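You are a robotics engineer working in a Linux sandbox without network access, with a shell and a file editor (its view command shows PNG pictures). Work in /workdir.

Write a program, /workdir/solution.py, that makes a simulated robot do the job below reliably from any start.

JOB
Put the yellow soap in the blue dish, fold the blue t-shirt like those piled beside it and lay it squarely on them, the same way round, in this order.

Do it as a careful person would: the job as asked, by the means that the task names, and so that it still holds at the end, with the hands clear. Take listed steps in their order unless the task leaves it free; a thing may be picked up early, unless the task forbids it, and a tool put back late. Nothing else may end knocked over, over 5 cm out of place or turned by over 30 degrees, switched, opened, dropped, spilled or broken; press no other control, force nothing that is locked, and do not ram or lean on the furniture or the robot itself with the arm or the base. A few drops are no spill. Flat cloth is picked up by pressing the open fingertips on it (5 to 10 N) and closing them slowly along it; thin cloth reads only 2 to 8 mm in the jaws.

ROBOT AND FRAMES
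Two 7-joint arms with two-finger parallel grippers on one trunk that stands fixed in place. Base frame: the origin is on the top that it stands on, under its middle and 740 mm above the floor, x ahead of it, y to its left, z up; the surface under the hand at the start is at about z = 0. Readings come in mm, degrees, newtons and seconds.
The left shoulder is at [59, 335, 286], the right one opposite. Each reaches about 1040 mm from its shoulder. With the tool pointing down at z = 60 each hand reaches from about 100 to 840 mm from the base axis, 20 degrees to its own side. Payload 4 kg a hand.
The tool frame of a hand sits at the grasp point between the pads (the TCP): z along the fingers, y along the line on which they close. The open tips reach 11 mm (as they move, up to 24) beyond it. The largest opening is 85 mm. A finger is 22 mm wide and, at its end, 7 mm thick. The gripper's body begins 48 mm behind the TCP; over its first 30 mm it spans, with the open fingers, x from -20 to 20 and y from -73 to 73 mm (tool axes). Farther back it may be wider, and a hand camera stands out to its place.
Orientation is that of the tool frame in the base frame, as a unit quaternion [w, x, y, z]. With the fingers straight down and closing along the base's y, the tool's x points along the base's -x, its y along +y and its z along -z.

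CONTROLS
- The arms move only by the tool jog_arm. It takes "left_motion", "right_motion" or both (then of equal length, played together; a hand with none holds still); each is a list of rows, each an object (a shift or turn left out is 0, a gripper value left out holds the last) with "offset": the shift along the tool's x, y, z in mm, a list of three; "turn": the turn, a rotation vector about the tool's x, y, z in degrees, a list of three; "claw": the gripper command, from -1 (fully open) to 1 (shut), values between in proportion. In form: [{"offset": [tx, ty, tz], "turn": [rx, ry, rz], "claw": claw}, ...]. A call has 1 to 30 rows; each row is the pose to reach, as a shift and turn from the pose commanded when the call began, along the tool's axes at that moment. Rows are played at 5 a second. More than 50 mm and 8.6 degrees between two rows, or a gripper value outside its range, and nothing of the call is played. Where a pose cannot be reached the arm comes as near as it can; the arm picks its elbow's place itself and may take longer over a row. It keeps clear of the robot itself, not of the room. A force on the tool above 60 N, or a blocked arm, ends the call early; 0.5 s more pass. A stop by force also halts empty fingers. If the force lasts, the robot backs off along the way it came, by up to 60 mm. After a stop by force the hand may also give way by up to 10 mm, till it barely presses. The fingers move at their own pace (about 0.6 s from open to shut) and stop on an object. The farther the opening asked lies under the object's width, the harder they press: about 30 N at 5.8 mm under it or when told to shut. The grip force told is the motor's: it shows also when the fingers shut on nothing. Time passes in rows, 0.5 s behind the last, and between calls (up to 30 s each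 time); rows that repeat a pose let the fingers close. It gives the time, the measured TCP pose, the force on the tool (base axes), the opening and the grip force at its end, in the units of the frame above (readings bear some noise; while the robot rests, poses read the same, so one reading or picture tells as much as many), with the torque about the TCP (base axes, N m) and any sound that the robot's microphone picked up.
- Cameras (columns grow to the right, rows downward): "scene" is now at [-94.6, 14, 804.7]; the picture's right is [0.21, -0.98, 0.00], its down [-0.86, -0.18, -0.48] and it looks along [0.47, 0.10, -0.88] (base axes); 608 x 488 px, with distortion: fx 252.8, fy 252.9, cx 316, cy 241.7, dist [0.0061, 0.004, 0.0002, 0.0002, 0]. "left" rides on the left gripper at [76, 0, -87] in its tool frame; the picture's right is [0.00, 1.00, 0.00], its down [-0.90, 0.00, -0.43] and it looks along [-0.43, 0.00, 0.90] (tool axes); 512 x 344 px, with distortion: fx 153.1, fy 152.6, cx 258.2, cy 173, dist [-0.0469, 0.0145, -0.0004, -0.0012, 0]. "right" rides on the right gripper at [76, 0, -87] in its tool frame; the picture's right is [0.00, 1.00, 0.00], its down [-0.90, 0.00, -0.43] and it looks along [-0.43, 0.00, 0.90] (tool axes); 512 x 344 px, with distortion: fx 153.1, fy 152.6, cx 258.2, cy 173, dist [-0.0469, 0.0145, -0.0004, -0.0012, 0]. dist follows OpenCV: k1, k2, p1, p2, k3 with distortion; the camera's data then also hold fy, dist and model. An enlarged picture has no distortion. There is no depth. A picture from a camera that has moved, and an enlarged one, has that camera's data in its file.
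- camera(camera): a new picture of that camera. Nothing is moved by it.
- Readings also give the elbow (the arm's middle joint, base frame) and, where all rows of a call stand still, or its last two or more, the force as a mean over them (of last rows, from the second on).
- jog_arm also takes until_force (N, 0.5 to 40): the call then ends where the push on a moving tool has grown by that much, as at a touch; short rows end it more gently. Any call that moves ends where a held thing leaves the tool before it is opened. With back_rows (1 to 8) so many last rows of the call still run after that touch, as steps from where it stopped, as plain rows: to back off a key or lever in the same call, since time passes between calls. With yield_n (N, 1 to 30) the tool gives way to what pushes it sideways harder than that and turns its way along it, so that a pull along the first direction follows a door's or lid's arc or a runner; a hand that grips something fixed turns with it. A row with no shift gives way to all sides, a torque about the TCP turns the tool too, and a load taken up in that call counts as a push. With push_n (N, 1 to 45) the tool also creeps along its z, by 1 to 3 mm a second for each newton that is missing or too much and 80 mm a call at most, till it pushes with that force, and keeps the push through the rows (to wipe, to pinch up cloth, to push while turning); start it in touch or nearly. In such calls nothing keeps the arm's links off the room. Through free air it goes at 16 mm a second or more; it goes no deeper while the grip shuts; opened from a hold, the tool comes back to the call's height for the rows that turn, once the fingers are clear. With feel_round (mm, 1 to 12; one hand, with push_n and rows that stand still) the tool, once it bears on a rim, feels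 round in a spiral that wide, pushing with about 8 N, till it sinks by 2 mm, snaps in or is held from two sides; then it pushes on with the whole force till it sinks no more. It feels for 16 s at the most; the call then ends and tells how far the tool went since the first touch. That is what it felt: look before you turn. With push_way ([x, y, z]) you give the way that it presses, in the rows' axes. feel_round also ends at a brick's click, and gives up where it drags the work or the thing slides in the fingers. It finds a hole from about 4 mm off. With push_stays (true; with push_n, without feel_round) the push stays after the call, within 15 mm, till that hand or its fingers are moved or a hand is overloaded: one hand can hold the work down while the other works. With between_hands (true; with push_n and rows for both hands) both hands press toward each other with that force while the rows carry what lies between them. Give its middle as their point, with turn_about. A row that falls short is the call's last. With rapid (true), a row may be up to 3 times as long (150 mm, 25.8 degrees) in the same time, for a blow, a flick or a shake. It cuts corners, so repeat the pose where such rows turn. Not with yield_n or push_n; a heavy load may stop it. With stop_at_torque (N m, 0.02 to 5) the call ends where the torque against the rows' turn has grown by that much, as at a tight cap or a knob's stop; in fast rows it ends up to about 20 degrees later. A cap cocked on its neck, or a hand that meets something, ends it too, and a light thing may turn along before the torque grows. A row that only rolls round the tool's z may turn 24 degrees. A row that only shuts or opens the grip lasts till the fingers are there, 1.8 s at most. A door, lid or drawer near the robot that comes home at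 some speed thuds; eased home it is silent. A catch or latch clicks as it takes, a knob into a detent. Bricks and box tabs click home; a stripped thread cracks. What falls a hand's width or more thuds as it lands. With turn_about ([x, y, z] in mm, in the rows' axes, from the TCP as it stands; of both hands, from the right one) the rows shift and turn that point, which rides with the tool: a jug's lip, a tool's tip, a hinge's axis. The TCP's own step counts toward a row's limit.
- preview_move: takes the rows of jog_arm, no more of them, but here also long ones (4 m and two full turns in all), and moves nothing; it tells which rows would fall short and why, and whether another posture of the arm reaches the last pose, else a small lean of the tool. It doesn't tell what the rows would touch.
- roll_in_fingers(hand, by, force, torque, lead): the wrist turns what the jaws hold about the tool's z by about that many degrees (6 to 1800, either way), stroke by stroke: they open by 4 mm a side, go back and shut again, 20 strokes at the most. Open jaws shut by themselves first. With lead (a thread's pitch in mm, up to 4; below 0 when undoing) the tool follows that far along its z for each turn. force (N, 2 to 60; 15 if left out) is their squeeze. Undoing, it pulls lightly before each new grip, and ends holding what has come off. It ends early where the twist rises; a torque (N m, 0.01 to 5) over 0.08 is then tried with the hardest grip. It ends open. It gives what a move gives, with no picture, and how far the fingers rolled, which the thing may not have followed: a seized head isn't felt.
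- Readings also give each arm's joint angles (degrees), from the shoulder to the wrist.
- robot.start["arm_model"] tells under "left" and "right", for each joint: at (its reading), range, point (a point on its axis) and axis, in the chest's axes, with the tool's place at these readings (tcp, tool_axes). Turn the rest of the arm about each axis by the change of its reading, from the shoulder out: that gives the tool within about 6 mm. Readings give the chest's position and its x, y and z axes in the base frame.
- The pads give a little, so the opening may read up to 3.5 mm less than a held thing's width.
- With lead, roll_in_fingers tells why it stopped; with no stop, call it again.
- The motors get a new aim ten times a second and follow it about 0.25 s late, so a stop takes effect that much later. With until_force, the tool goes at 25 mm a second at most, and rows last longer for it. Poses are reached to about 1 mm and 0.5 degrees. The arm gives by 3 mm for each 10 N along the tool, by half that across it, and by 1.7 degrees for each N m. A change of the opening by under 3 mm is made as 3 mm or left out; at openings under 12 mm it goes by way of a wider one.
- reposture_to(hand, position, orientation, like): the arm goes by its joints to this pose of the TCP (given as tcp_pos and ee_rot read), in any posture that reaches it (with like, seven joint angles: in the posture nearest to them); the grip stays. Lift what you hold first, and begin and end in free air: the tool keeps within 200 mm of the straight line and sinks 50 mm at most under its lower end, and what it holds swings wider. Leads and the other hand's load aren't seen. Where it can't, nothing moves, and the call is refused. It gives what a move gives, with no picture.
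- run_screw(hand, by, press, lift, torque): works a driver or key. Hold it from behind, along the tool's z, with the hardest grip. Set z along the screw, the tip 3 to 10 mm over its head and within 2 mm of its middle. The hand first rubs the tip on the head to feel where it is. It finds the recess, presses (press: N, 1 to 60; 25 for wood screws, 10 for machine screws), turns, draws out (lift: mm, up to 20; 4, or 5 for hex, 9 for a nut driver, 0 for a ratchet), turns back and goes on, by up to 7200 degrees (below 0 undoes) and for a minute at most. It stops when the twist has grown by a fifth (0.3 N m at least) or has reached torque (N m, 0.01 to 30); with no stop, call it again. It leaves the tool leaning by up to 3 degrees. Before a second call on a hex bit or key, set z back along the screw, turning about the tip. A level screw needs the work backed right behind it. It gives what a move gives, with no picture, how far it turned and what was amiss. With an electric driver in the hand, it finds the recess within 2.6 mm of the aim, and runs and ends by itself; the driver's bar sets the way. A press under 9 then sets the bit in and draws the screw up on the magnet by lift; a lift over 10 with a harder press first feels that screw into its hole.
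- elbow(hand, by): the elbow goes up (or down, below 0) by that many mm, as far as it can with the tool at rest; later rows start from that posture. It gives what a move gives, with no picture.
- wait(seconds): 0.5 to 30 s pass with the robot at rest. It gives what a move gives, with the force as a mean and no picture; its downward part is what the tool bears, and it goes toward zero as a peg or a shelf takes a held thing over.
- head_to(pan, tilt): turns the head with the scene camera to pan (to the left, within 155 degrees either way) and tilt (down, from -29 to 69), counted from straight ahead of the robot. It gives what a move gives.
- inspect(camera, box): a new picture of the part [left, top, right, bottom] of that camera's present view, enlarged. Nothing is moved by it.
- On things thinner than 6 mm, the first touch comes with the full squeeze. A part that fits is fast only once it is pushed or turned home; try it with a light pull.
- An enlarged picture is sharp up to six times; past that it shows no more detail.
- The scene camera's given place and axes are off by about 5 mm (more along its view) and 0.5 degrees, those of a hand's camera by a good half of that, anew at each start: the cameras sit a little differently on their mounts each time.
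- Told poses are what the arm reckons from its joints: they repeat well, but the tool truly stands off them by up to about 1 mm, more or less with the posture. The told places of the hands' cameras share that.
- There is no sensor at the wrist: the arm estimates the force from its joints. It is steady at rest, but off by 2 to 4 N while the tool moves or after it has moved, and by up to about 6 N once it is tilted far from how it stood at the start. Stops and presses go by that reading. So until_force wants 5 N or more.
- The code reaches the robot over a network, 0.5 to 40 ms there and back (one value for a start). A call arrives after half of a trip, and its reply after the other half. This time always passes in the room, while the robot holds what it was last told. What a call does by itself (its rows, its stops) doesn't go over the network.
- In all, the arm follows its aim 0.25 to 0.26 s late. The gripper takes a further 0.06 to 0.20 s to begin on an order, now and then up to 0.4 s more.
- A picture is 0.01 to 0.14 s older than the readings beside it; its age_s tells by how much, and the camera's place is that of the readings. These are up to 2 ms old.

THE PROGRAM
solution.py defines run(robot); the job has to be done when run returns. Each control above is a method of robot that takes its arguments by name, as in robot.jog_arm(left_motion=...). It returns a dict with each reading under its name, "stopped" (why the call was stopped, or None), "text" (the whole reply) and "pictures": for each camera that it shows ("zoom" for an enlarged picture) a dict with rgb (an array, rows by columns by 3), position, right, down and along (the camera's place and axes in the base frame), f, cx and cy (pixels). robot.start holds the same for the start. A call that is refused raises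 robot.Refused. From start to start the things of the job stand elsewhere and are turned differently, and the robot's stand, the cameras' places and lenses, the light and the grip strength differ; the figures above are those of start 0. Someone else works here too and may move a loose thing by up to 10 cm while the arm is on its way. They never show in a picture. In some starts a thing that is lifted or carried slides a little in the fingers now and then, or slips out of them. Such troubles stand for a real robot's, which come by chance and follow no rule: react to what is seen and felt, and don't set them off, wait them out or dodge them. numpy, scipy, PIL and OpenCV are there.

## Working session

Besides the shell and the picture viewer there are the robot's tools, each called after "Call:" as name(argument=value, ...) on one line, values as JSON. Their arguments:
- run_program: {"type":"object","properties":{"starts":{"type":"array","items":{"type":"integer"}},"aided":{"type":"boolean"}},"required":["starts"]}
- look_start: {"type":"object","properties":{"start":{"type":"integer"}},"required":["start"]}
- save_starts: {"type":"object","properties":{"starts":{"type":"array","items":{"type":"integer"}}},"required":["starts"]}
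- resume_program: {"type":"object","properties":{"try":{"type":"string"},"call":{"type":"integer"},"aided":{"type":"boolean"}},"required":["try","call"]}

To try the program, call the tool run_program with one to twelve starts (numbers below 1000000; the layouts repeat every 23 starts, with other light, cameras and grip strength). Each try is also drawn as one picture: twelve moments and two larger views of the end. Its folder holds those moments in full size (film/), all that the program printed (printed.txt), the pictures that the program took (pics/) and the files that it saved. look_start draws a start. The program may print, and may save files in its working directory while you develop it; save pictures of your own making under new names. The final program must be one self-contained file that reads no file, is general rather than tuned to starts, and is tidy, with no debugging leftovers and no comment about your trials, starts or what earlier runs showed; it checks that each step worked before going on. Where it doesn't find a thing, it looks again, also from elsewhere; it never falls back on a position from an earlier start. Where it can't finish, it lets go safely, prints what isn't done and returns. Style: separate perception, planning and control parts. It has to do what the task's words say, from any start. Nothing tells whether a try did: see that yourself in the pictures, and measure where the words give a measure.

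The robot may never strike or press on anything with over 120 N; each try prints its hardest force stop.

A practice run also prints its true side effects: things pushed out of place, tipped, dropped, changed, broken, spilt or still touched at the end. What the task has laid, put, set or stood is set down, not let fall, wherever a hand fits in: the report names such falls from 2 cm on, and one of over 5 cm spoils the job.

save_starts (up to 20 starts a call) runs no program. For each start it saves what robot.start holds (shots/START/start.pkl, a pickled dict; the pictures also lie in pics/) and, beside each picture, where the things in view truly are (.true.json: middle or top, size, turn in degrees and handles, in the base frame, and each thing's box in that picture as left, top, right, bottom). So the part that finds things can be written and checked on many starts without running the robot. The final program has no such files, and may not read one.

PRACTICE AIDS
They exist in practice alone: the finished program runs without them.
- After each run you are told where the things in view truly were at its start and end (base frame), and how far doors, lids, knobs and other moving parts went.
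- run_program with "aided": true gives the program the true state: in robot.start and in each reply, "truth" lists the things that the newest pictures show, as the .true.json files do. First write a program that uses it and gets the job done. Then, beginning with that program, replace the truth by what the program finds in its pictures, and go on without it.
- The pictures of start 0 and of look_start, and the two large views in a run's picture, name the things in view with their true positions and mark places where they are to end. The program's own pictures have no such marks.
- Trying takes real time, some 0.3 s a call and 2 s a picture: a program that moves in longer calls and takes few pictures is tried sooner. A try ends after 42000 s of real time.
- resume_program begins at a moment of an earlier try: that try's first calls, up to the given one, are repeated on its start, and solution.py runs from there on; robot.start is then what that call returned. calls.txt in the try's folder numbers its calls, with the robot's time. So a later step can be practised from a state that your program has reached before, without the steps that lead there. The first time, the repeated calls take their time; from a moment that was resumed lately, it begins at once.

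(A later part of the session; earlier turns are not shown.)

```bash
cd /workdir; ls; ls src dev runs | head -100; wc -l src/*.py; cat src/build.sh
```

```text
dev
pics
runs
shots
solution.py
src
start0
dev:
cl.py
collect.py
e1.py
e2.py
e3.py
e4.py
e5.py
ed.py
fake.py
fake2.py
fake3.py
feas.py
feas2.py
fold0.py
fold1.py
kin.py
last.sh
lib0.py
log.py
m.png
m1.png
mont.py
o_plain.py
o_r1.py
o_soap.py
o_v1.py
o_v2.py
ortho.py
pall.py
pl.py
pshow.py
ptest.py
res.py
scenes0.png
scenes1.png
sol_e5.py
st.py
st2.py
stats.py
t1.py
top.py
views.py
vm.py

runs:
002_start1
003_start0
004_start0
005_start0
006_start0
006_start1
006_start2
006_start3
007_start0
007_start1
007_start10
007_start11
007_start2
007_start3
007_start4
007_start5
007_start6
007_start7
007_start8
007_start9
008_start2
009_start6
010_start0
010_start1
010_start10
010_start11
010_start2
010_start3
010_start4
010_start5
010_start6
010_start7
010_start8
010_start9
011_start12
011_start13
011_start14
011_start15
011_start16
011_start17
011_start18
011_start19
012_start0
012_start1
012_start10
012_start11
012_start2
012_start3
012_start4
012_start5
012_start6
012_start7
012_start8
012_start9
  132 src/a_geometry.py
  268 src/b_perception.py
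  177 src/c_arms.py
  165 src/d_plans.py
  164 src/e_control.py
  195 src/f_job.py
 1101 total
#!/bin/sh
# build.sh [overlay]: solution.py from the parts, with a practice overlay if given
cd /workdir; cat src/a_geometry.py src/b_perception.py src/c_arms.py src/d_plans.py src/e_control.py src/f_job.py $@ > solution.py
```

```bash
cd /workdir; cat src/a_geometry.py src/b_perception.py
```

```text
"""Put the soap in the dish, fold the t-shirt and lay it on the pile.

The parts, in order: geometry, perception, planning, control, and the steps of the job.
Lengths are in mm and angles in degrees, in the base frame; the table top is z = 0.
"""
import itertools
import math
from dataclasses import dataclass, replace

import cv2
import numpy as np
from scipy.spatial.transform import Rotation

HANDS = ('left', 'right')
SIDE = {'left': 1, 'right': -1}
OTHER = {'left': 'right', 'right': 'left'}
FULL_OPENING = 85.0


class Failure(Exception):
    """A step of the job cannot be done."""


# ======================================================================== geometry

UP = np.array([0.0, 0.0, 1.0])


def flat(point):
    return np.array([point[0], point[1], 0.0])


def unit(vector):
    return np.asarray(vector, float) / np.linalg.norm(vector)


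def heading(angle):
    return np.array([math.cos(math.radians(angle)), math.sin(math.radians(angle)), 0.0])


def azimuth(vector):
    return math.degrees(math.atan2(vector[1], vector[0]))


def wrap(angle, period=360.0):
    return (angle + period / 2) % period - period / 2


def turn(axis, angle):
    return Rotation.from_rotvec(np.asarray(axis, float) * angle, degrees=True)


@dataclass
class Frame:
    """Axes on the table: u runs along the yaw and v to the left of it."""
    origin: np.ndarray
    yaw: float

    @property
    def along(self):
        return heading(self.yaw)

    @property
    def across(self):
        return heading(self.yaw + 90)

    def point(self, u, v, z=0.0):
        return flat(self.origin) + u * self.along + v * self.across + z * UP

    def local(self, points):
        return (np.asarray(points)[..., :2] - self.origin[:2]) @ np.array([self.along[:2], self.across[:2]]).T


@dataclass
class Box(Frame):
    """A rectangle about the origin, with the height of its top."""
    length: float = 0.0
    width: float = 0.0
    top: float = 0.0

    def corners(self):
        return np.array([self.point(a * self.length / 2, b * self.width / 2)
                         for a, b in ((1, 1), (1, -1), (-1, -1), (-1, 1))])

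    def outside(self, points):
        """How far the points lie outside the rectangle; negative inside it."""
        return (np.abs(self.local(points)) - [self.length / 2, self.width / 2]).max(axis=-1)

    def facing(self, yaw):
        """The same rectangle, its axis reversed if that brings it nearer to this yaw."""
        return replace(self, yaw=yaw + wrap(self.yaw - yaw, 180))


@dataclass
class Pose:
    """A pose of the TCP, with the opening to ask for (None keeps the last)."""
    position: np.ndarray
    rotation: Rotation
    opening: float = None

    def shifted(self, shift, opening=None):
        return Pose(self.position + shift, self.rotation, self.opening if opening is None else opening)

    def flipped(self):
        """The same grip with the two fingers exchanged."""
        return replace(self, rotation=self.rotation * turn(UP, 180))


def fingertip_pose(tip, closing, opening, pointing=-UP):
    """The pose that has the middle of the fingertips at `tip`, closing along `closing`."""
    x = unit(np.cross(closing, pointing))
    rotation = Rotation.from_matrix(np.array([x, np.cross(pointing, x), pointing]).T)
    beyond_tcp = 24.3 - 13.3 * (opening / FULL_OPENING) ** 2.2
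    return Pose(tip - beyond_tcp * pointing, rotation, opening)


def in_steps(starts, paths, step, step_turn=8.0):
    """Cut the hands' paths (equally many poses each) into rows that are played together."""
    rows = {hand: [] for hand in paths}
    now = dict(starts)
    for goals in zip(*paths.values()):
        legs = {hand: (goal, goal.position - now[hand].position,
                       (now[hand].rotation.inv() * goal.rotation).as_rotvec(degrees=True))
                for hand, goal in zip(paths, goals)}
        count = max(1, *(math.ceil(max(np.linalg.norm(shift) / step, np.linalg.norm(twist) / step_turn))
                         for _, shift, twist in legs.values()))
        for hand, (goal, shift, twist) in legs.items():
            rows[hand] += [Pose(now[hand].position + shift * k / count,
                                now[hand].rotation * turn(twist, k / count), goal.opening)
                           for k in range(1, count + 1)]
            now[hand] = goal
    return rows


# ======================================================================== perception

CELL = 2.0
ABOVE_FINGERS = 0.12
RED = 0.14
SOAP_TOP, DISH_TOP, PACKET_TOP, PILE_GUESS, PILE_EDGE = 26.0, 18.0, 20.0, 40.0, 10.0


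def disc(radius):
    size = 2 * round(radius / CELL) + 1
    return cv2.getStructuringElement(cv2.MORPH_ELLIPSE, (size, size))


def grow(mask, radius):
    return cv2.dilate(mask.astype(np.uint8), disc(radius)) > 0


def drop_thin(mask, radius):
    return cv2.morphologyEx(mask.astype(np.uint8), cv2.MORPH_OPEN, disc(radius)) > 0


@dataclass
class Patch:
    """A connected part of a top view: its cells, its outline on the table, and whether all of it is in view."""
    mask: np.ndarray
    outline: np.ndarray
    whole: bool

    @property
    def area(self):
        return self.mask.sum() * CELL ** 2

    def box(self, top=0.0):
        """The smallest rectangle round it, with the long side as its axis."""
        centre, (length, width), yaw = cv2.minAreaRect(self.outline.astype(np.float32))
        if length < width:
            length, width, yaw = width, length, yaw + 90
        return Box(flat(centre), yaw, length + CELL, width + CELL, top)


@dataclass
class Sighting:
    box: Box
    patch: Patch
    view: 'TopView'


class TopView:
    """A hand camera's picture, laid on a level plane, without the robot's own parts."""

    def __init__(self, picture, balls, height, reach=560.0):
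        self.picture, self.balls, self.height = picture, balls, height
        camera = np.asarray(picture['position'], float)
        self.corner = camera[:2] - reach
        steps = np.arange(0, 2 * reach, CELL)
        self.cells = np.stack(np.meshgrid(steps, steps), axis=-1) + self.corner
        rays = np.dstack([self.cells, np.full(self.cells.shape[:2], height)]) - camera
        depth = np.maximum(rays @ picture['along'], 1.0)
        x, y = rays @ picture['right'] / depth, rays @ picture['down'] / depth
        k1, k2, p1, p2, k3 = picture['dist']
        r2 = x * x + y * y
        radial = 1 + r2 * (k1 + r2 * (k2 + r2 * k3))
        column = picture['cx'] + picture['f'] * (x * radial + 2 * p1 * x * y + p2 * (r2 + 2 * x * x))
        row = picture['cy'] + picture['fy'] * (y * radial + p1 * (r2 + 2 * y * y) + 2 * p2 * x * y)
        seen = ((r2 < 4) & (y < ABOVE_FINGERS) & (row >= 0) & (column >= 0)
                & (column <= picture['rgb'].shape[1] - 1)).astype(np.uint8)
        for ball, radius in balls:
            if ball[2] < camera[2] - 2 * radius:
                scale = (camera[2] - height) / (camera[2] - ball[2])
                centre = (camera[:2] + (ball - camera)[:2] * scale - self.corner) / CELL
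                cv2.circle(seen, tuple(round(c) for c in centre), round(radius * scale / CELL), 0, -1)
        self.seen = cv2.copyMakeBorder(seen[1:-1, 1:-1], 1, 1, 1, 1, cv2.BORDER_CONSTANT, value=0) > 0
        smooth = cv2.GaussianBlur(picture['rgb'].astype(np.float32), (0, 0), 0.7) + 4
        self.red, self.green, self.blue = cv2.split(cv2.remap(
            smooth, column.astype(np.float32), row.astype(np.float32), cv2.INTER_LINEAR, borderMode=cv2.BORDER_REPLICATE))
        self.greenness, self.blueness = np.log(self.green / self.red), np.log(self.blue / self.red)
        self.redness = self.blueness - 2 * self.greenness

    def at(self, height):
        return TopView(self.picture, self.balls, height)

    def patches(self, mask, least_area):
        """The connected parts of the mask with their holes filled, the largest first."""
        contours, _ = cv2.findContours((mask & self.seen).astype(np.uint8), cv2.RETR_EXTERNAL, cv2.CHAIN_APPROX_NONE)
        unseen, found = grow(~self.seen, 4), []
        for contour in sorted(contours, key=cv2.contourArea, reverse=True):
            if cv2.contourArea(contour) * CELL ** 2 >= least_area:
                filled = cv2.drawContours(np.zeros(mask.shape, np.uint8), [contour], -1, 1, -1) > 0
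                found.append(Patch(filled, contour[:, 0] * CELL + self.corner, not (filled & unseen).any()))
        return found

    def sharpen(self, patch, feature, margin=8.0):
        """Move the outline to where the feature is halfway between the patch and its surroundings."""
        near = grow(patch.mask, margin)
        around = grow(near, 10) & ~near & self.seen
        if not around.any():
            return patch
        level = (np.median(feature[patch.mask]) + np.median(feature[around])) / 2
        core = ~grow(~patch.mask, margin)
        return (self.patches(drop_thin(core | near & (feature > level), 2), patch.area / 3) or [patch])[0]


def fit_box(patch, yaw, top=0.0):
    """The rectangle along whose sides most of the outline runs, starting from about this yaw."""
    points = patch.outline
    for _ in range(4):
        frame = Frame(flat(points.mean(axis=0)), yaw)
        local = frame.local(points)
        low, high = np.percentile(local, [4, 96], axis=0)
        middle, half = (low + high) / 2, (high - low) / 2
        sides, slopes, weights = np.zeros((2, 2)), [], []
        for axis, end in itertools.product((0, 1), (0, 1)):
            run, level = local[:, 1 - axis] - middle[1 - axis], local[:, axis]
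            on_side = (np.abs(run) < 0.8 * half[1 - axis]) & ((level > middle[axis]) == end)
            run, level = run[on_side], level[on_side]
            slope, sides[axis, end] = fit_line(run, level)
            slopes.append(slope if axis else -slope)
            weights.append(half[1 - axis] ** 2 / (2 + np.std(level - slope * run) ** 2))
        yaw += math.degrees(np.average(slopes, weights=weights))
    return Box(frame.point(*sides.mean(axis=1)), frame.yaw, *(sides[:, 1] - sides[:, 0] + CELL), top)


def fit_packet(patch, yaw):
    """The rectangle of a folded shirt, its axis the one of its four that is nearest to this yaw."""
    return fit_box(patch, yaw + wrap(patch.box().yaw - yaw, 90), PACKET_TOP)


def fit_line(x, y):
    """Slope and intercept of a line that outliers hardly move."""
    weights = np.ones(len(x))
    for _ in range(8):
        slope, intercept = np.polyfit(x, y, 1, w=weights)
        weights = 1 / np.sqrt(np.maximum(np.abs(y - slope * x - intercept), 1.0))
    return slope, intercept


def find_pile(view):
    """The pile's top shirt; its axis runs from the collar to the folded edge, next to which the print lies."""
    for patch in view.patches(drop_thin(view.redness > RED, 4), 12000):
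        level = np.percentile(view.redness[patch.mask], 60)
        hull = cv2.convexHull(np.argwhere(patch.mask)[:, ::-1].astype(np.int32))
        filled = cv2.fillConvexPoly(np.zeros(patch.mask.shape, np.uint8), hull, 1) > 0
        patch = view.patches(filled, 0)[0]
        box = patch.box()
        if not (130 < box.width and box.length < 330 and patch.area > 0.7 * box.length * box.width):
            continue
        print_cells = view.cells[drop_thin(filled & (view.redness < 0.2 * level), 14)]
        if len(print_cells) * CELL ** 2 > 1200:
            to_print = azimuth(print_cells.mean(axis=0) - box.origin[:2])
            return Sighting(fit_box(patch, to_print + wrap(box.yaw - to_print, 90), view.height), patch, view)
    return None


def find_dish(view):
    """The small, deep blue thing. What lies in it makes it paler."""
    for least in (0.1, 0.4):
        blue = (view.blueness > least) & (view.greenness > least / 2) & (view.blue > 30)
        for patch in view.patches(drop_thin(blue, 2), 1500):
            box = patch.box()
            deep_blue = (view.blueness[patch.mask] > 0.5).sum() * CELL ** 2 > 200
            if 55 < box.width and box.length < 190 and (deep_blue or patch.whole):
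                patch = view.sharpen(patch, view.blue - view.red)
                return Sighting(patch.box(view.height), patch, view)
    return None


def find_soap(view):
    """The pale yellow bar; a print on red cloth is not it, and a shine in the dish only if there is nothing else."""
    pale = (view.greenness > -0.19) & (view.blueness < 0.02) & (view.green > np.median(view.green[view.seen]))
    bars = []
    for patch in view.patches(drop_thin(pale, 10), 1500):
        around = grow(patch.mask, 36) & ~grow(patch.mask, 16) & view.seen
        patch = view.sharpen(patch, view.green + view.red - np.maximum(4 * (view.blue - view.red), 0), 4)
        box = patch.box(view.height)
        if (25 < box.width < 72 and 45 < box.length < 115 and patch.area > 0.64 * box.length * box.width
                and (around & (view.redness > RED)).sum() < 0.45 * around.sum()):
            bars.append(Sighting(box, patch, view))
    return min(bars, key=lambda bar: (not bar.patch.whole, np.median(view.blueness[bar.patch.mask])), default=None)


def soap_lies_in(dish):
    """Whether the bar shows inside the sighted dish, clear of its rim."""
    soap = find_soap(dish.view.at(SOAP_TOP))
    return soap is not None and dish.box.outside(soap.patch.outline).max() < -2


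def dish_is_at(view, dish):
    """Whether as much of the dish as is in view lies where it is expected."""
    free = view.seen & ~grow((view.greenness > -0.19) & (view.blueness < 0.2), 4)
    expected, blue = free & (dish.outside(view.cells) < 0), free & (view.blueness > 0.2) & (view.greenness > 0.1)
    blue &= dish.outside(view.cells) < 25
    return expected.sum() * CELL ** 2 > 2500 and (expected & blue).sum() > 0.78 * (expected | blue).sum()


def cloth_patch(view):
    """The light blue cloth."""
    bluish = (view.greenness > -0.04) & (view.blueness > -0.04) & (view.greenness < 0.32) & view.seen
    if not bluish.any():
        return None
    bright = view.green > 0.4 * np.percentile(view.green[bluish], 80)
    patches = [patch for patch in view.patches(drop_thin(bluish & bright, 4), 15000)
               if np.median(view.blueness[patch.mask]) > 0.0]
    return view.sharpen(patches[0], np.where(bright, view.blue - view.red, -255), 6) if patches else None


def find_cloth(view):
    patch = cloth_patch(view)
    if patch is None:
        return None
    low, high = patch.outline.min(axis=0), patch.outline.max(axis=0)
    return Sighting(Box(flat((low + high) / 2), 0.0, *(high - low)), patch, view)


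@dataclass
class Wing:
    """One side of the shirt while it lies open: where it can be gripped, and the way out across each edge."""
    hem_corner: np.ndarray
    outward: np.ndarray
    cuff_corner: np.ndarray
    along_cuff: np.ndarray


def mirror_axis(patch):
    """The yaw from the collar to the hem of a shirt that lies open."""
    points = patch.outline[::6] - patch.outline[::6].mean(axis=0)

    def mismatch(yaw):
        local = Frame(np.zeros(3), yaw).local(points)
        local[:, 1] -= (local[:, 1].min() + local[:, 1].max()) / 2
        return np.linalg.norm(local[:, None] - local * [1, -1], axis=-1).min(axis=1).mean()

    yaw = min(np.arange(0.0, 180, 3), key=mismatch)
    local = Frame(np.zeros(3), yaw).local(points)
    sleeves = local[[local[:, 1].argmin(), local[:, 1].argmax()], 0].mean()
    return wrap(yaw + (180 if sleeves > (local[:, 0].min() + local[:, 0].max()) / 2 else 0))


def side_edge(outline, frame, side):
    """The straight edge on this side (1 is left) of the body's lower half: a point on it near the hem, and its yaw."""
    u, v = frame.local(outline).T
    hem = np.percentile(u, 95)
    lower = (u < hem - 30) & (u > hem - 0.5 * (hem - u.min()))
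    on_edge = lower & (side * (v - v[lower].mean()) > 0)
    slope, level = fit_line(u[on_edge] - hem, v[on_edge])
    return Frame(frame.point(hem, level + side * CELL / 2), frame.yaw + math.degrees(math.atan(slope)))


def end_of(outline, frame, v, end=1):
    """The u at which the cloth ends ahead (or behind, with end = -1) on the line v."""
    local = frame.local(outline)
    nearest = np.abs(local[:, 1] - v)
    levels = end * local[nearest < nearest.min() + 10, 0]
    return end * (np.median(levels[levels > levels.max() - 20]) + CELL / 2)


def find_wing(outline, yaw, side):
    edge = side_edge(outline, Frame(np.zeros(3), yaw), side)
    local = edge.local(outline)
    tip = local[np.argmax(side * local[:, 1])]
    distance = np.linalg.norm(local - tip, axis=1)
    cuff = local[(distance > 20) & (distance < 85) & (local[:, 0] > tip[0] + 10)]
    if side * tip[1] < 40 or len(cuff) < 10:
        return None
    slope, level = fit_line(cuff[:, 0] - tip[0], cuff[:, 1])
    return Wing(edge.point(end_of(outline, edge, -side * 25), 0), side * edge.across,
                edge.point(tip[0], level + side * CELL / 2), unit(edge.along + slope * edge.across))
```

```bash
cd /workdir; cat src/c_arms.py src/d_plans.py
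```

```text
# ======================================================================== planning: the arms

UPPER_ARM, FOREARM, HAND_LENGTH = 420.8, 314.3, 309.6
CAMERA_OFFSET = np.array([76.0, 0.0, -87.0])
GRIPPER_BALLS = np.array([[0, 25, -65], [0, -25, -65], [76, 0, -95], [55, 0, -155], [0, 0, 0]])
BALL_RADII = np.array([50.0] * 5 + [46] * 8 + [42] * 7 + [44] * 5 + [40, 40, 32, 36, 22])
COLUMN, LINKS, WRIST_ON, CAMERA_BALLS = slice(0, 5), slice(5, 25), slice(20, None), slice(27, 29)
MAST, MAST_RADIUS = np.array([-30.0, 0.0]), 40.0
SWIVELS = (-30, -10, 10, 30, 50)
TRAVEL_HEIGHT = 120.0


def axis_turn(axis, angle):
    x, y, z = axis
    cross = np.array([[0, -z, y], [z, 0, -x], [-y, x, 0]])
    return np.eye(3) + math.sin(angle) * cross + (1 - math.cos(angle)) * cross @ cross


def euler_zyz(matrix, sign):
    return (math.atan2(sign * matrix[1, 2], sign * matrix[0, 2]), sign * math.acos(np.clip(matrix[2, 2], -1, 1)),
            math.atan2(sign * matrix[2, 1], -sign * matrix[2, 0]))


class Arm:
    """One arm's kinematics, and its shape as a string of balls."""

    def __init__(self, start, hand):
        model = start['arm_model'][hand]
        axes, chest = np.array(start['chest axes'], float).T, np.array(start['chest position'], float)
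        self.at, self.range = np.array(model['at']), np.array(model['range'])
        self.points = np.array(model['point']) @ axes.T + chest
        self.axes = np.array([unit(axes @ axis) for axis in model['axis']])
        self.tcp, self.tool = axes @ model['tcp'] + chest, axes @ np.array(model['tool_axes']).T
        self.shoulder = flat(self.points[0]) + UP * self.points[1][2]

    def forward(self, joints):
        """The TCP, the tool's axes, and a point and the axis of each joint."""
        rotation, shift, points, axes = np.eye(3), np.zeros(3), [], []
        for point, axis, angle in zip(self.points, self.axes, np.radians(joints - self.at)):
            points.append(rotation @ point + shift)
            axes.append(rotation @ axis)
            step = axis_turn(axis, angle)
            shift, rotation = shift + rotation @ (point - step @ point), rotation @ step
        return rotation @ self.tcp + shift, rotation @ self.tool, np.array(points), np.array(axes)

    def solve(self, joints, pose):
        """The joint angles for the pose that are nearest to the given ones, and whether they reach it."""
        joints, goal = np.array(joints, float), pose.rotation.as_matrix()
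        for _ in range(12):
            tcp, tool, points, axes = self.forward(joints)
            error = np.r_[(pose.position - tcp) / 300, Rotation.from_matrix(goal @ tool.T).as_rotvec()]
            if np.abs(error).max() < 1e-3:
                return joints, True
            jacobian = np.vstack([np.cross(axes, tcp - points).T / 300, axes.T])
            step = jacobian.T @ np.linalg.solve(jacobian @ jacobian.T + 1e-4 * np.eye(6), error)
            joints += np.degrees(step * min(1, 0.3 / np.abs(step).max()))
        return joints, False

    def posture(self, pose, swivel):
        """Joint angles for the pose, the elbow swung outward from straight up by `swivel`."""
        sense, tool = -self.axes[0][2], pose.rotation.as_matrix()
        to_wrist = pose.position - tool[:, 2] * HAND_LENGTH - self.shoulder
        line, span = unit(to_wrist), np.clip(np.linalg.norm(to_wrist), 200, UPPER_ARM + FOREARM - 1)
        bend = turn(line, -sense * swivel).apply(unit(UP - line * line[2]))
        ahead = (UPPER_ARM ** 2 - FOREARM ** 2 + span ** 2) / (2 * span)
        upper = (line * ahead + bend * math.sqrt(UPPER_ARM ** 2 - ahead ** 2)) / UPPER_ARM
        fore = (line * span - upper * UPPER_ARM) / FOREARM
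        hinge = unit(np.cross(upper, fore))
        q1, q2, q3 = euler_zyz(np.c_[np.cross(hinge, upper), hinge, upper], 1 if upper[:2] @ line[:2] > -0.25 else -1)
        wrist = np.c_[np.cross(hinge, fore), hinge, fore].T @ tool @ np.diag([-1.0, -1, 1])
        q5, q6, q7 = euler_zyz(wrist, 1 if abs(euler_zyz(wrist, 1)[0]) <= 1.7 else -1)
        q4 = math.acos(np.clip(upper @ fore, -1, 1))
        return self.solve(np.degrees([-sense * q1, q2, sense * q3, q4, sense * q5, q6, sense * q7]), pose)[0]

    def balls(self, joints):
        tcp, tool, points, _ = self.forward(joints)
        shoulder, elbow, wrist = points[1], points[3], points[5]
        return np.vstack([np.linspace(flat(shoulder), shoulder, 5), np.linspace(shoulder, elbow, 9)[1:],
                          np.linspace(elbow, wrist, 9)[1:-1], np.linspace(wrist, tcp - 110 * tool[:, 2], 5),
                          tcp + GRIPPER_BALLS @ tool.T])

    def sweep(self, joints, path):
        """Follow the path from these joint angles as the arm's controller would."""
        track, room = [], math.inf
        for pose in path:
            joints, reached = self.solve(joints, pose)
            track.append(joints)
            to_limit = np.minimum(joints - self.range[:, 0], self.range[:, 1] - joints) * [2, 3, 2, 8, 2, 3, 2]
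            room = min(room, to_limit.min() if reached else -100)
            if room < -40:
                return Sweep(path, track, None, room)
        balls = np.array([self.balls(joints) for joints in track])
        to_mast = np.linalg.norm(balls[..., :2] - MAST, axis=-1) - BALL_RADII - MAST_RADIUS
        to_table = balls[..., 2] - BALL_RADII
        room = min(room, to_mast.min(), to_table[:, LINKS].min(), to_table[:, CAMERA_BALLS].min(),
                   gap(balls, balls, COLUMN, WRIST_ON))
        return Sweep(path, track, balls, room)

    def polar(self, pose):
        """A pose as radius, azimuth and height about the shoulder, the tool's spin, and its lean (a vector)."""
        offset = pose.position - flat(self.shoulder)
        local = turn(UP, -azimuth(offset)) * pose.rotation
        fingers = local.apply(UP)
        lean = np.cross(-UP, fingers)
        lean *= math.degrees(math.acos(np.clip(-fingers[2], -1, 1))) / max(np.linalg.norm(lean), 1e-9)
        spin = azimuth((turn(lean, -1) * local).apply([1, 0, 0]))
        return np.r_[np.linalg.norm(offset[:2]), azimuth(offset), offset[2], spin, lean]

    def swing(self, start, goal):
        """A way through the air, round the shoulder, that keeps the last joint within its range."""
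        first, last = self.polar(start), self.polar(goal)
        count = 2 + int(np.abs((last - first) / [38, 4.5, 38, 7, 7, 7, 7]).max())
        return [Pose(flat(self.shoulder) + radius * heading(angle) + max(height, TRAVEL_HEIGHT) * UP,
                     turn(UP, angle) * turn(lean, 1) * turn(UP, spin) * turn([1, 0, 0], 180), goal.opening)
                for radius, angle, height, spin, *lean in np.linspace(first, last, count)] + [goal]


@dataclass
class Sweep:
    """A path, the joint angles and balls along it, and the least room left on the way."""
    path: list
    joints: list
    balls: np.ndarray
    room: float


def gap(first, second, first_part=slice(None), second_part=slice(None)):
    """The least room between two strings of balls, moment by moment."""
    distance = np.linalg.norm(first[..., first_part, None, :] - second[..., None, second_part, :], axis=-1)
    return (distance - BALL_RADII[first_part, None] - BALL_RADII[second_part]).min()


def choose_postures(arms, joints, paths, may_flip=True):
    """For paths that are played together, the finger order and elbow of each arm that leave the most room."""
    options = []
    for hand, path in paths.items():
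        arm = arms[hand]
        ways = [path, [pose.flipped() for pose in path]] if may_flip else [path]
        sweeps = [(arm.sweep(arm.posture(way[0], swivel), way), swivel)
                  for way in ways if abs(arm.polar(way[0])[3]) < 150 for swivel in SWIVELS]
        options.append([(sweep, 0.1 * abs(swivel - 10) + 0.03 * np.abs(sweep.joints[0] - joints[hand]).max())
                        for sweep, swivel in sweeps if sweep.balls is not None])
    best, best_score, best_room = None, -math.inf, -math.inf
    for choice in itertools.product(*options):
        sweeps = [sweep for sweep, _ in choice]
        room = min([sweep.room for sweep in sweeps]
                   + [gap(a.balls, b.balls) for a, b in itertools.combinations(sweeps, 2)])
        score = min(room, 60) - sum(cost for _, cost in choice)
        if score > best_score:
            best, best_score, best_room = dict(zip(paths, sweeps)), score, room
    return best, best_room


def choose_order(arms, joints, poses, sweeps):
    """The order in which the arms best go to the starts of their sweeps, and the room that it leaves."""
    swings = {hand: arms[hand].sweep(joints[hand], arms[hand].swing(poses[hand], sweeps[hand].path[0]))
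              for hand in HANDS}
    if any(swing.balls is None for swing in swings.values()):
        return HANDS, -math.inf
    rooms = {(first, second): min(gap(swings[first].balls, swings[second].balls[0]),
                                  gap(sweeps[first].balls[0], swings[second].balls[0]),
                                  gap(sweeps[first].balls[0], swings[second].balls))
             for first, second in itertools.permutations(HANDS)}
    return max(rooms.items(), key=lambda item: item[1])


def camera_pose(arm, spot, height, facing=None):
    """The pose that has the hand's camera at this height, with the spot in the middle of its free view."""
    ahead = heading(azimuth(spot - arm.shoulder) if facing is None else facing)
    position = flat(spot) + (0.08 * height - CAMERA_OFFSET[0]) * ahead + (height + CAMERA_OFFSET[2]) * UP
    return Pose(position, turn(UP, azimuth(ahead)) * turn([1, 0, 0], 180), FULL_OPENING)


def rest_pose(arm):
    return camera_pose(arm, flat(arm.shoulder) + [380, 0.35 * arm.shoulder[1], 0], 320)


# ======================================================================== planning: the moves

@dataclass(frozen=True)
class Pinch:
    """How an edge of cloth is taken and put down."""
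    opening: float      # of the fingers as they come down astride the edge
    inset: float        # of the inner finger from the edge
    thickness: float    # of the cloth under the inner finger
    landing: float      # height of the fingertips over the support when they let go
    pitch: float        # of the fingers, back toward the cloth, when they let go
    release: tuple      # way ahead, rise and opening: the trailing finger lays the edge flat and leaves


WIPE = ((0, 0, 0), (0, 0, 16), (12, 0, 40), (45, 0, 40), (35, 20, 40), (35, 85, 40))
SIDE_PINCH = Pinch(opening=40, inset=28, thickness=3, landing=12, pitch=0, release=WIPE)
HEM_PINCH = Pinch(opening=52, inset=38, thickness=7, landing=24, pitch=0, release=WIPE)
PACKET_PINCH = Pinch(opening=54, inset=38, thickness=10, landing=18, pitch=30, release=WIPE)
HOVER = 100.0
CREASE_ALLOWANCE, HEM_TAPER = 3.0, 4.0
HEM_SHORT, HEM_MARGIN, HEM_DRAG = 0.0, 30.0, 60.0
PACKET_MARGIN, PACKET_STUB, PACKET_LEAN, PACKET_DRAG = 36.0, 22.0, 28.0, 16.0


@dataclass
class ClothPath:
    """One hand's poses for each stage of a move of cloth."""
    reach: list
    pinch: list
    carry: list
    release: list

    def outline(self):
        return self.reach + self.carry + self.release

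    def flipped(self):
        return ClothPath(*([pose.flipped() for pose in stage] for stage in vars(self).values()))


def edge_grip(edge, outward, pinch, fingers=-UP):
    """Come down astride the edge, and close slowly toward the inner finger."""
    lower_corner = 11 * np.linalg.norm(fingers[:2])
    middle = flat(edge) + outward * (pinch.opening / 2 - pinch.inset) + (pinch.thickness + 2 + lower_corner) * UP
    touch = fingertip_pose(middle, outward, pinch.opening, fingers)
    openings = [pinch.opening, *np.linspace(pinch.opening, 13, round((pinch.opening - 9) / 4)), 0, 0, 0]
    shifts = np.linspace(0, pinch.opening / 2 - 2, len(openings) + 1)[1:]
    return ([touch.shifted(HOVER * UP), touch.shifted(20 * UP), touch],
            [touch.shifted(-outward * shift, opening) for shift, opening in zip(shifts, openings)])


def plan_flap(edge, outward, crease, toward_flap, pinch, drag=np.zeros(3)):
    """Take the edge, pull the cloth by `drag`, and lay the edge down at its mirror image across the crease."""
    reach, closing = edge_grip(edge, outward, pinch)
    held = flat(edge) - outward * pinch.inset + drag
    radius = (held - drag - crease) @ toward_flap
    swing = 2 * wrap(azimuth(toward_flap) - azimuth(outward))
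    carry = [fingertip_pose(held + shift + (pinch.thickness + 7) * UP, outward, 0) for shift in (-drag, 0)]
    for share in np.linspace(0, 1, 7)[1:]:
        cos, sin = math.cos(share * math.pi), math.sin(share * math.pi)
        slack = radius / (abs(cos) ** 1.3 + abs(sin) ** 1.3) ** (1 / 1.3)
        tip = held + toward_flap * (slack * cos - radius) + (pinch.landing + 0.9 * slack * sin) * UP
        back = turn(UP, swing * share).apply(outward)
        pitch = turn(np.cross(back, UP), pinch.pitch * share)
        carry.append(fingertip_pose(tip, pitch.apply(back), 0, pitch.apply(-UP)))
    release = [carry[-1].shifted(rise * UP - ahead * toward_flap, opening) for ahead, rise, opening in pinch.release]
    return ClothPath(reach, closing, carry, release)


def plan_side_fold(wing, side, flap_width, drag):
    """The hand on that side takes the hem's corner, and the other one reaches across for the sleeve.

    The hem is folded in a little farther, so that it will lie hidden under the shoulders.
    """
    near = 'left' if wing.outward[1] > 0 else 'right'
    to_hem = side * np.cross(wing.outward, UP)
    crease = wing.hem_corner - wing.outward * flap_width
    grips = {near: (wing.hem_corner - 20 * to_hem, wing.outward, crease - HEM_TAPER * wing.outward),
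             OTHER[near]: (wing.cuff_corner + 30 * wing.along_cuff, side * np.cross(UP, wing.along_cuff), crease)}
    return {hand: plan_flap(*grip, wing.outward, SIDE_PINCH, drag) for hand, grip in grips.items()}


def plan_hem_fold(strip, outline):
    """Both hands take the hem and lay it on the collar."""
    collar = strip.local(outline)[:, 0].min()
    paths = {}
    for hand in HANDS:
        v = SIDE[hand] * (strip.width / 2 - HEM_MARGIN)
        hem = end_of(outline, strip, v)
        paths[hand] = plan_flap(strip.point(hem, v), strip.along, strip.point((hem + collar + HEM_SHORT) / 2, v),
                                strip.along, HEM_PINCH, HEM_DRAG * strip.along)
    return paths


def plan_turn(packet, goal, angle):
    """Open fingers come down on the packet's middle, and slide it to the goal as they turn."""
    touch = fingertip_pose(packet.point(0, 0, packet.top), packet.across, FULL_OPENING)
    slide = [Pose(touch.position + flat(goal - packet.origin) * share, turn(UP, angle * share) * touch.rotation)
             for share in np.linspace(0, 1, 7)[1:]]
    return ClothPath([touch.shifted(HOVER * UP), touch.shifted(20 * UP), touch], [], slide, [slide[-1].shifted(HOVER * UP)])


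def finger_way(frame, lean, pitch):
    """Fingers leaned from straight down toward the frame's left, and pitched toward its back."""
    lean, pitch = np.radians(lean), np.radians(pitch)
    return (np.multiply.outer(np.sin(lean), frame.across) - np.multiply.outer(np.cos(lean) * np.sin(pitch), frame.along)
            - np.multiply.outer(np.cos(lean) * np.cos(pitch), UP))


def reaching_pose(arms, hand, tip, frame, lean, pitch):
    """The hold on an edge across the frame that is nearest to this lean and pitch and within the arm's reach."""
    leans, pitches = (grid.ravel() for grid in np.meshgrid(np.arange(-74, 76, 2.0), np.arange(-50, 82, 2.0)))
    ways = finger_way(frame, leans, pitches)
    wrists = tip - (HAND_LENGTH + 24) * ways
    shoulder, other_column = arms[hand].shoulder, arms[OTHER[hand]].shoulder[:2]
    span = np.linalg.norm(wrists - shoulder, axis=1)
    links = np.concatenate([np.linspace(tip - 90 * ways, wrists, 6), np.linspace(wrists, shoulder, 12)])
    to_column = np.linalg.norm(links[..., :2] - other_column, axis=-1).min(axis=0)
    lack = np.maximum([span - (UPPER_ARM + FOREARM - 25), 290 - span, 135 - to_column, tip[2] + 90 - wrists[:, 2]], 0)
    best = np.argmin(200 * lack.sum(axis=0) + (leans - lean) ** 2 + 0.4 * (pitches - pitch) ** 2)
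    return fingertip_pose(tip, -turn(frame.across, pitches[best]).apply(frame.along), 0, ways[best])


def plan_lay(arms, hand, packet, outline, pile):
    """Lift the packet by the folded edge at its back, and lay it on the pile from the collar on.

    That turns it over. The hand that is farther from the pile leans, to reach past the other arm.
    """
    pinch, pile_side = PACKET_PINCH, np.sign(pile.origin[1])
    lean = 0.0 if SIDE[hand] == pile_side else pile_side * PACKET_LEAN
    v = SIDE[hand] * (packet.width / 2 - PACKET_MARGIN)
    edge = end_of(outline, packet, v, -1)
    hang = packet.length / 2 - edge - PACKET_STUB
    high, low = pile.top + hang + 35, pile.top + pinch.landing + 11 * math.sin(math.radians(abs(lean)))
    first, last = -packet.length / 2 - PACKET_DRAG, -edge - PACKET_STUB
    past_column = Frame(flat(arms['left'].shoulder) * [1, pile_side, 0] + [250, 0, 0],
                        packet.yaw + wrap(pile.yaw - packet.yaw) / 2)

    def held(frame, u, z, pitch=0.0):
        return reaching_pose(arms, hand, frame.point(u, v, z), frame, lean, pitch)

    reach, closing = edge_grip(packet.point(edge, v), -packet.along, pinch, finger_way(packet, lean, 0))
    carry = [held(packet, edge + pinch.inset + hang * ahead, z)
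             for ahead, z in ((0, 30), (0.15, 30 + 0.45 * hang), (0.3, 30 + 0.85 * hang), (0.3, high))]
    carry += [held(past_column, 0, high), held(pile, 30, high), *[held(pile, first, high)] * 3]
    carry += [held(pile, first + (last - first) * share,
                   pile.top + (low - pile.top) * share + (hang - 5) * (1 - share ** 1.2), pinch.pitch * share)
              for share in np.linspace(0, 1, 7)]
    release = [replace(held(pile, last + ahead, low + rise, pinch.pitch), opening=opening)
               for ahead, rise, opening in pinch.release]
    return ClothPath(reach, closing, carry, release)


SOAP_GRIP_HEIGHT, SOAP_LIFT = 6.0, 46.0


def soap_hold(box, height, width):
    """The hold on a bar of this width that lies as the box does, with the fingertips at this height."""
    return replace(fingertip_pose(box.point(0, 0, height), -box.across, width), opening=0)


def soap_lift(soap, dish, pile):
    """How far to lift the bar: little, but enough for the things on the way."""
    passes_pile = pile.outside(np.linspace(soap.origin, dish.origin, 20)).min() < soap.length / 2 + 15
    return max(SOAP_LIFT, passes_pile * (pile.top + 12))
```

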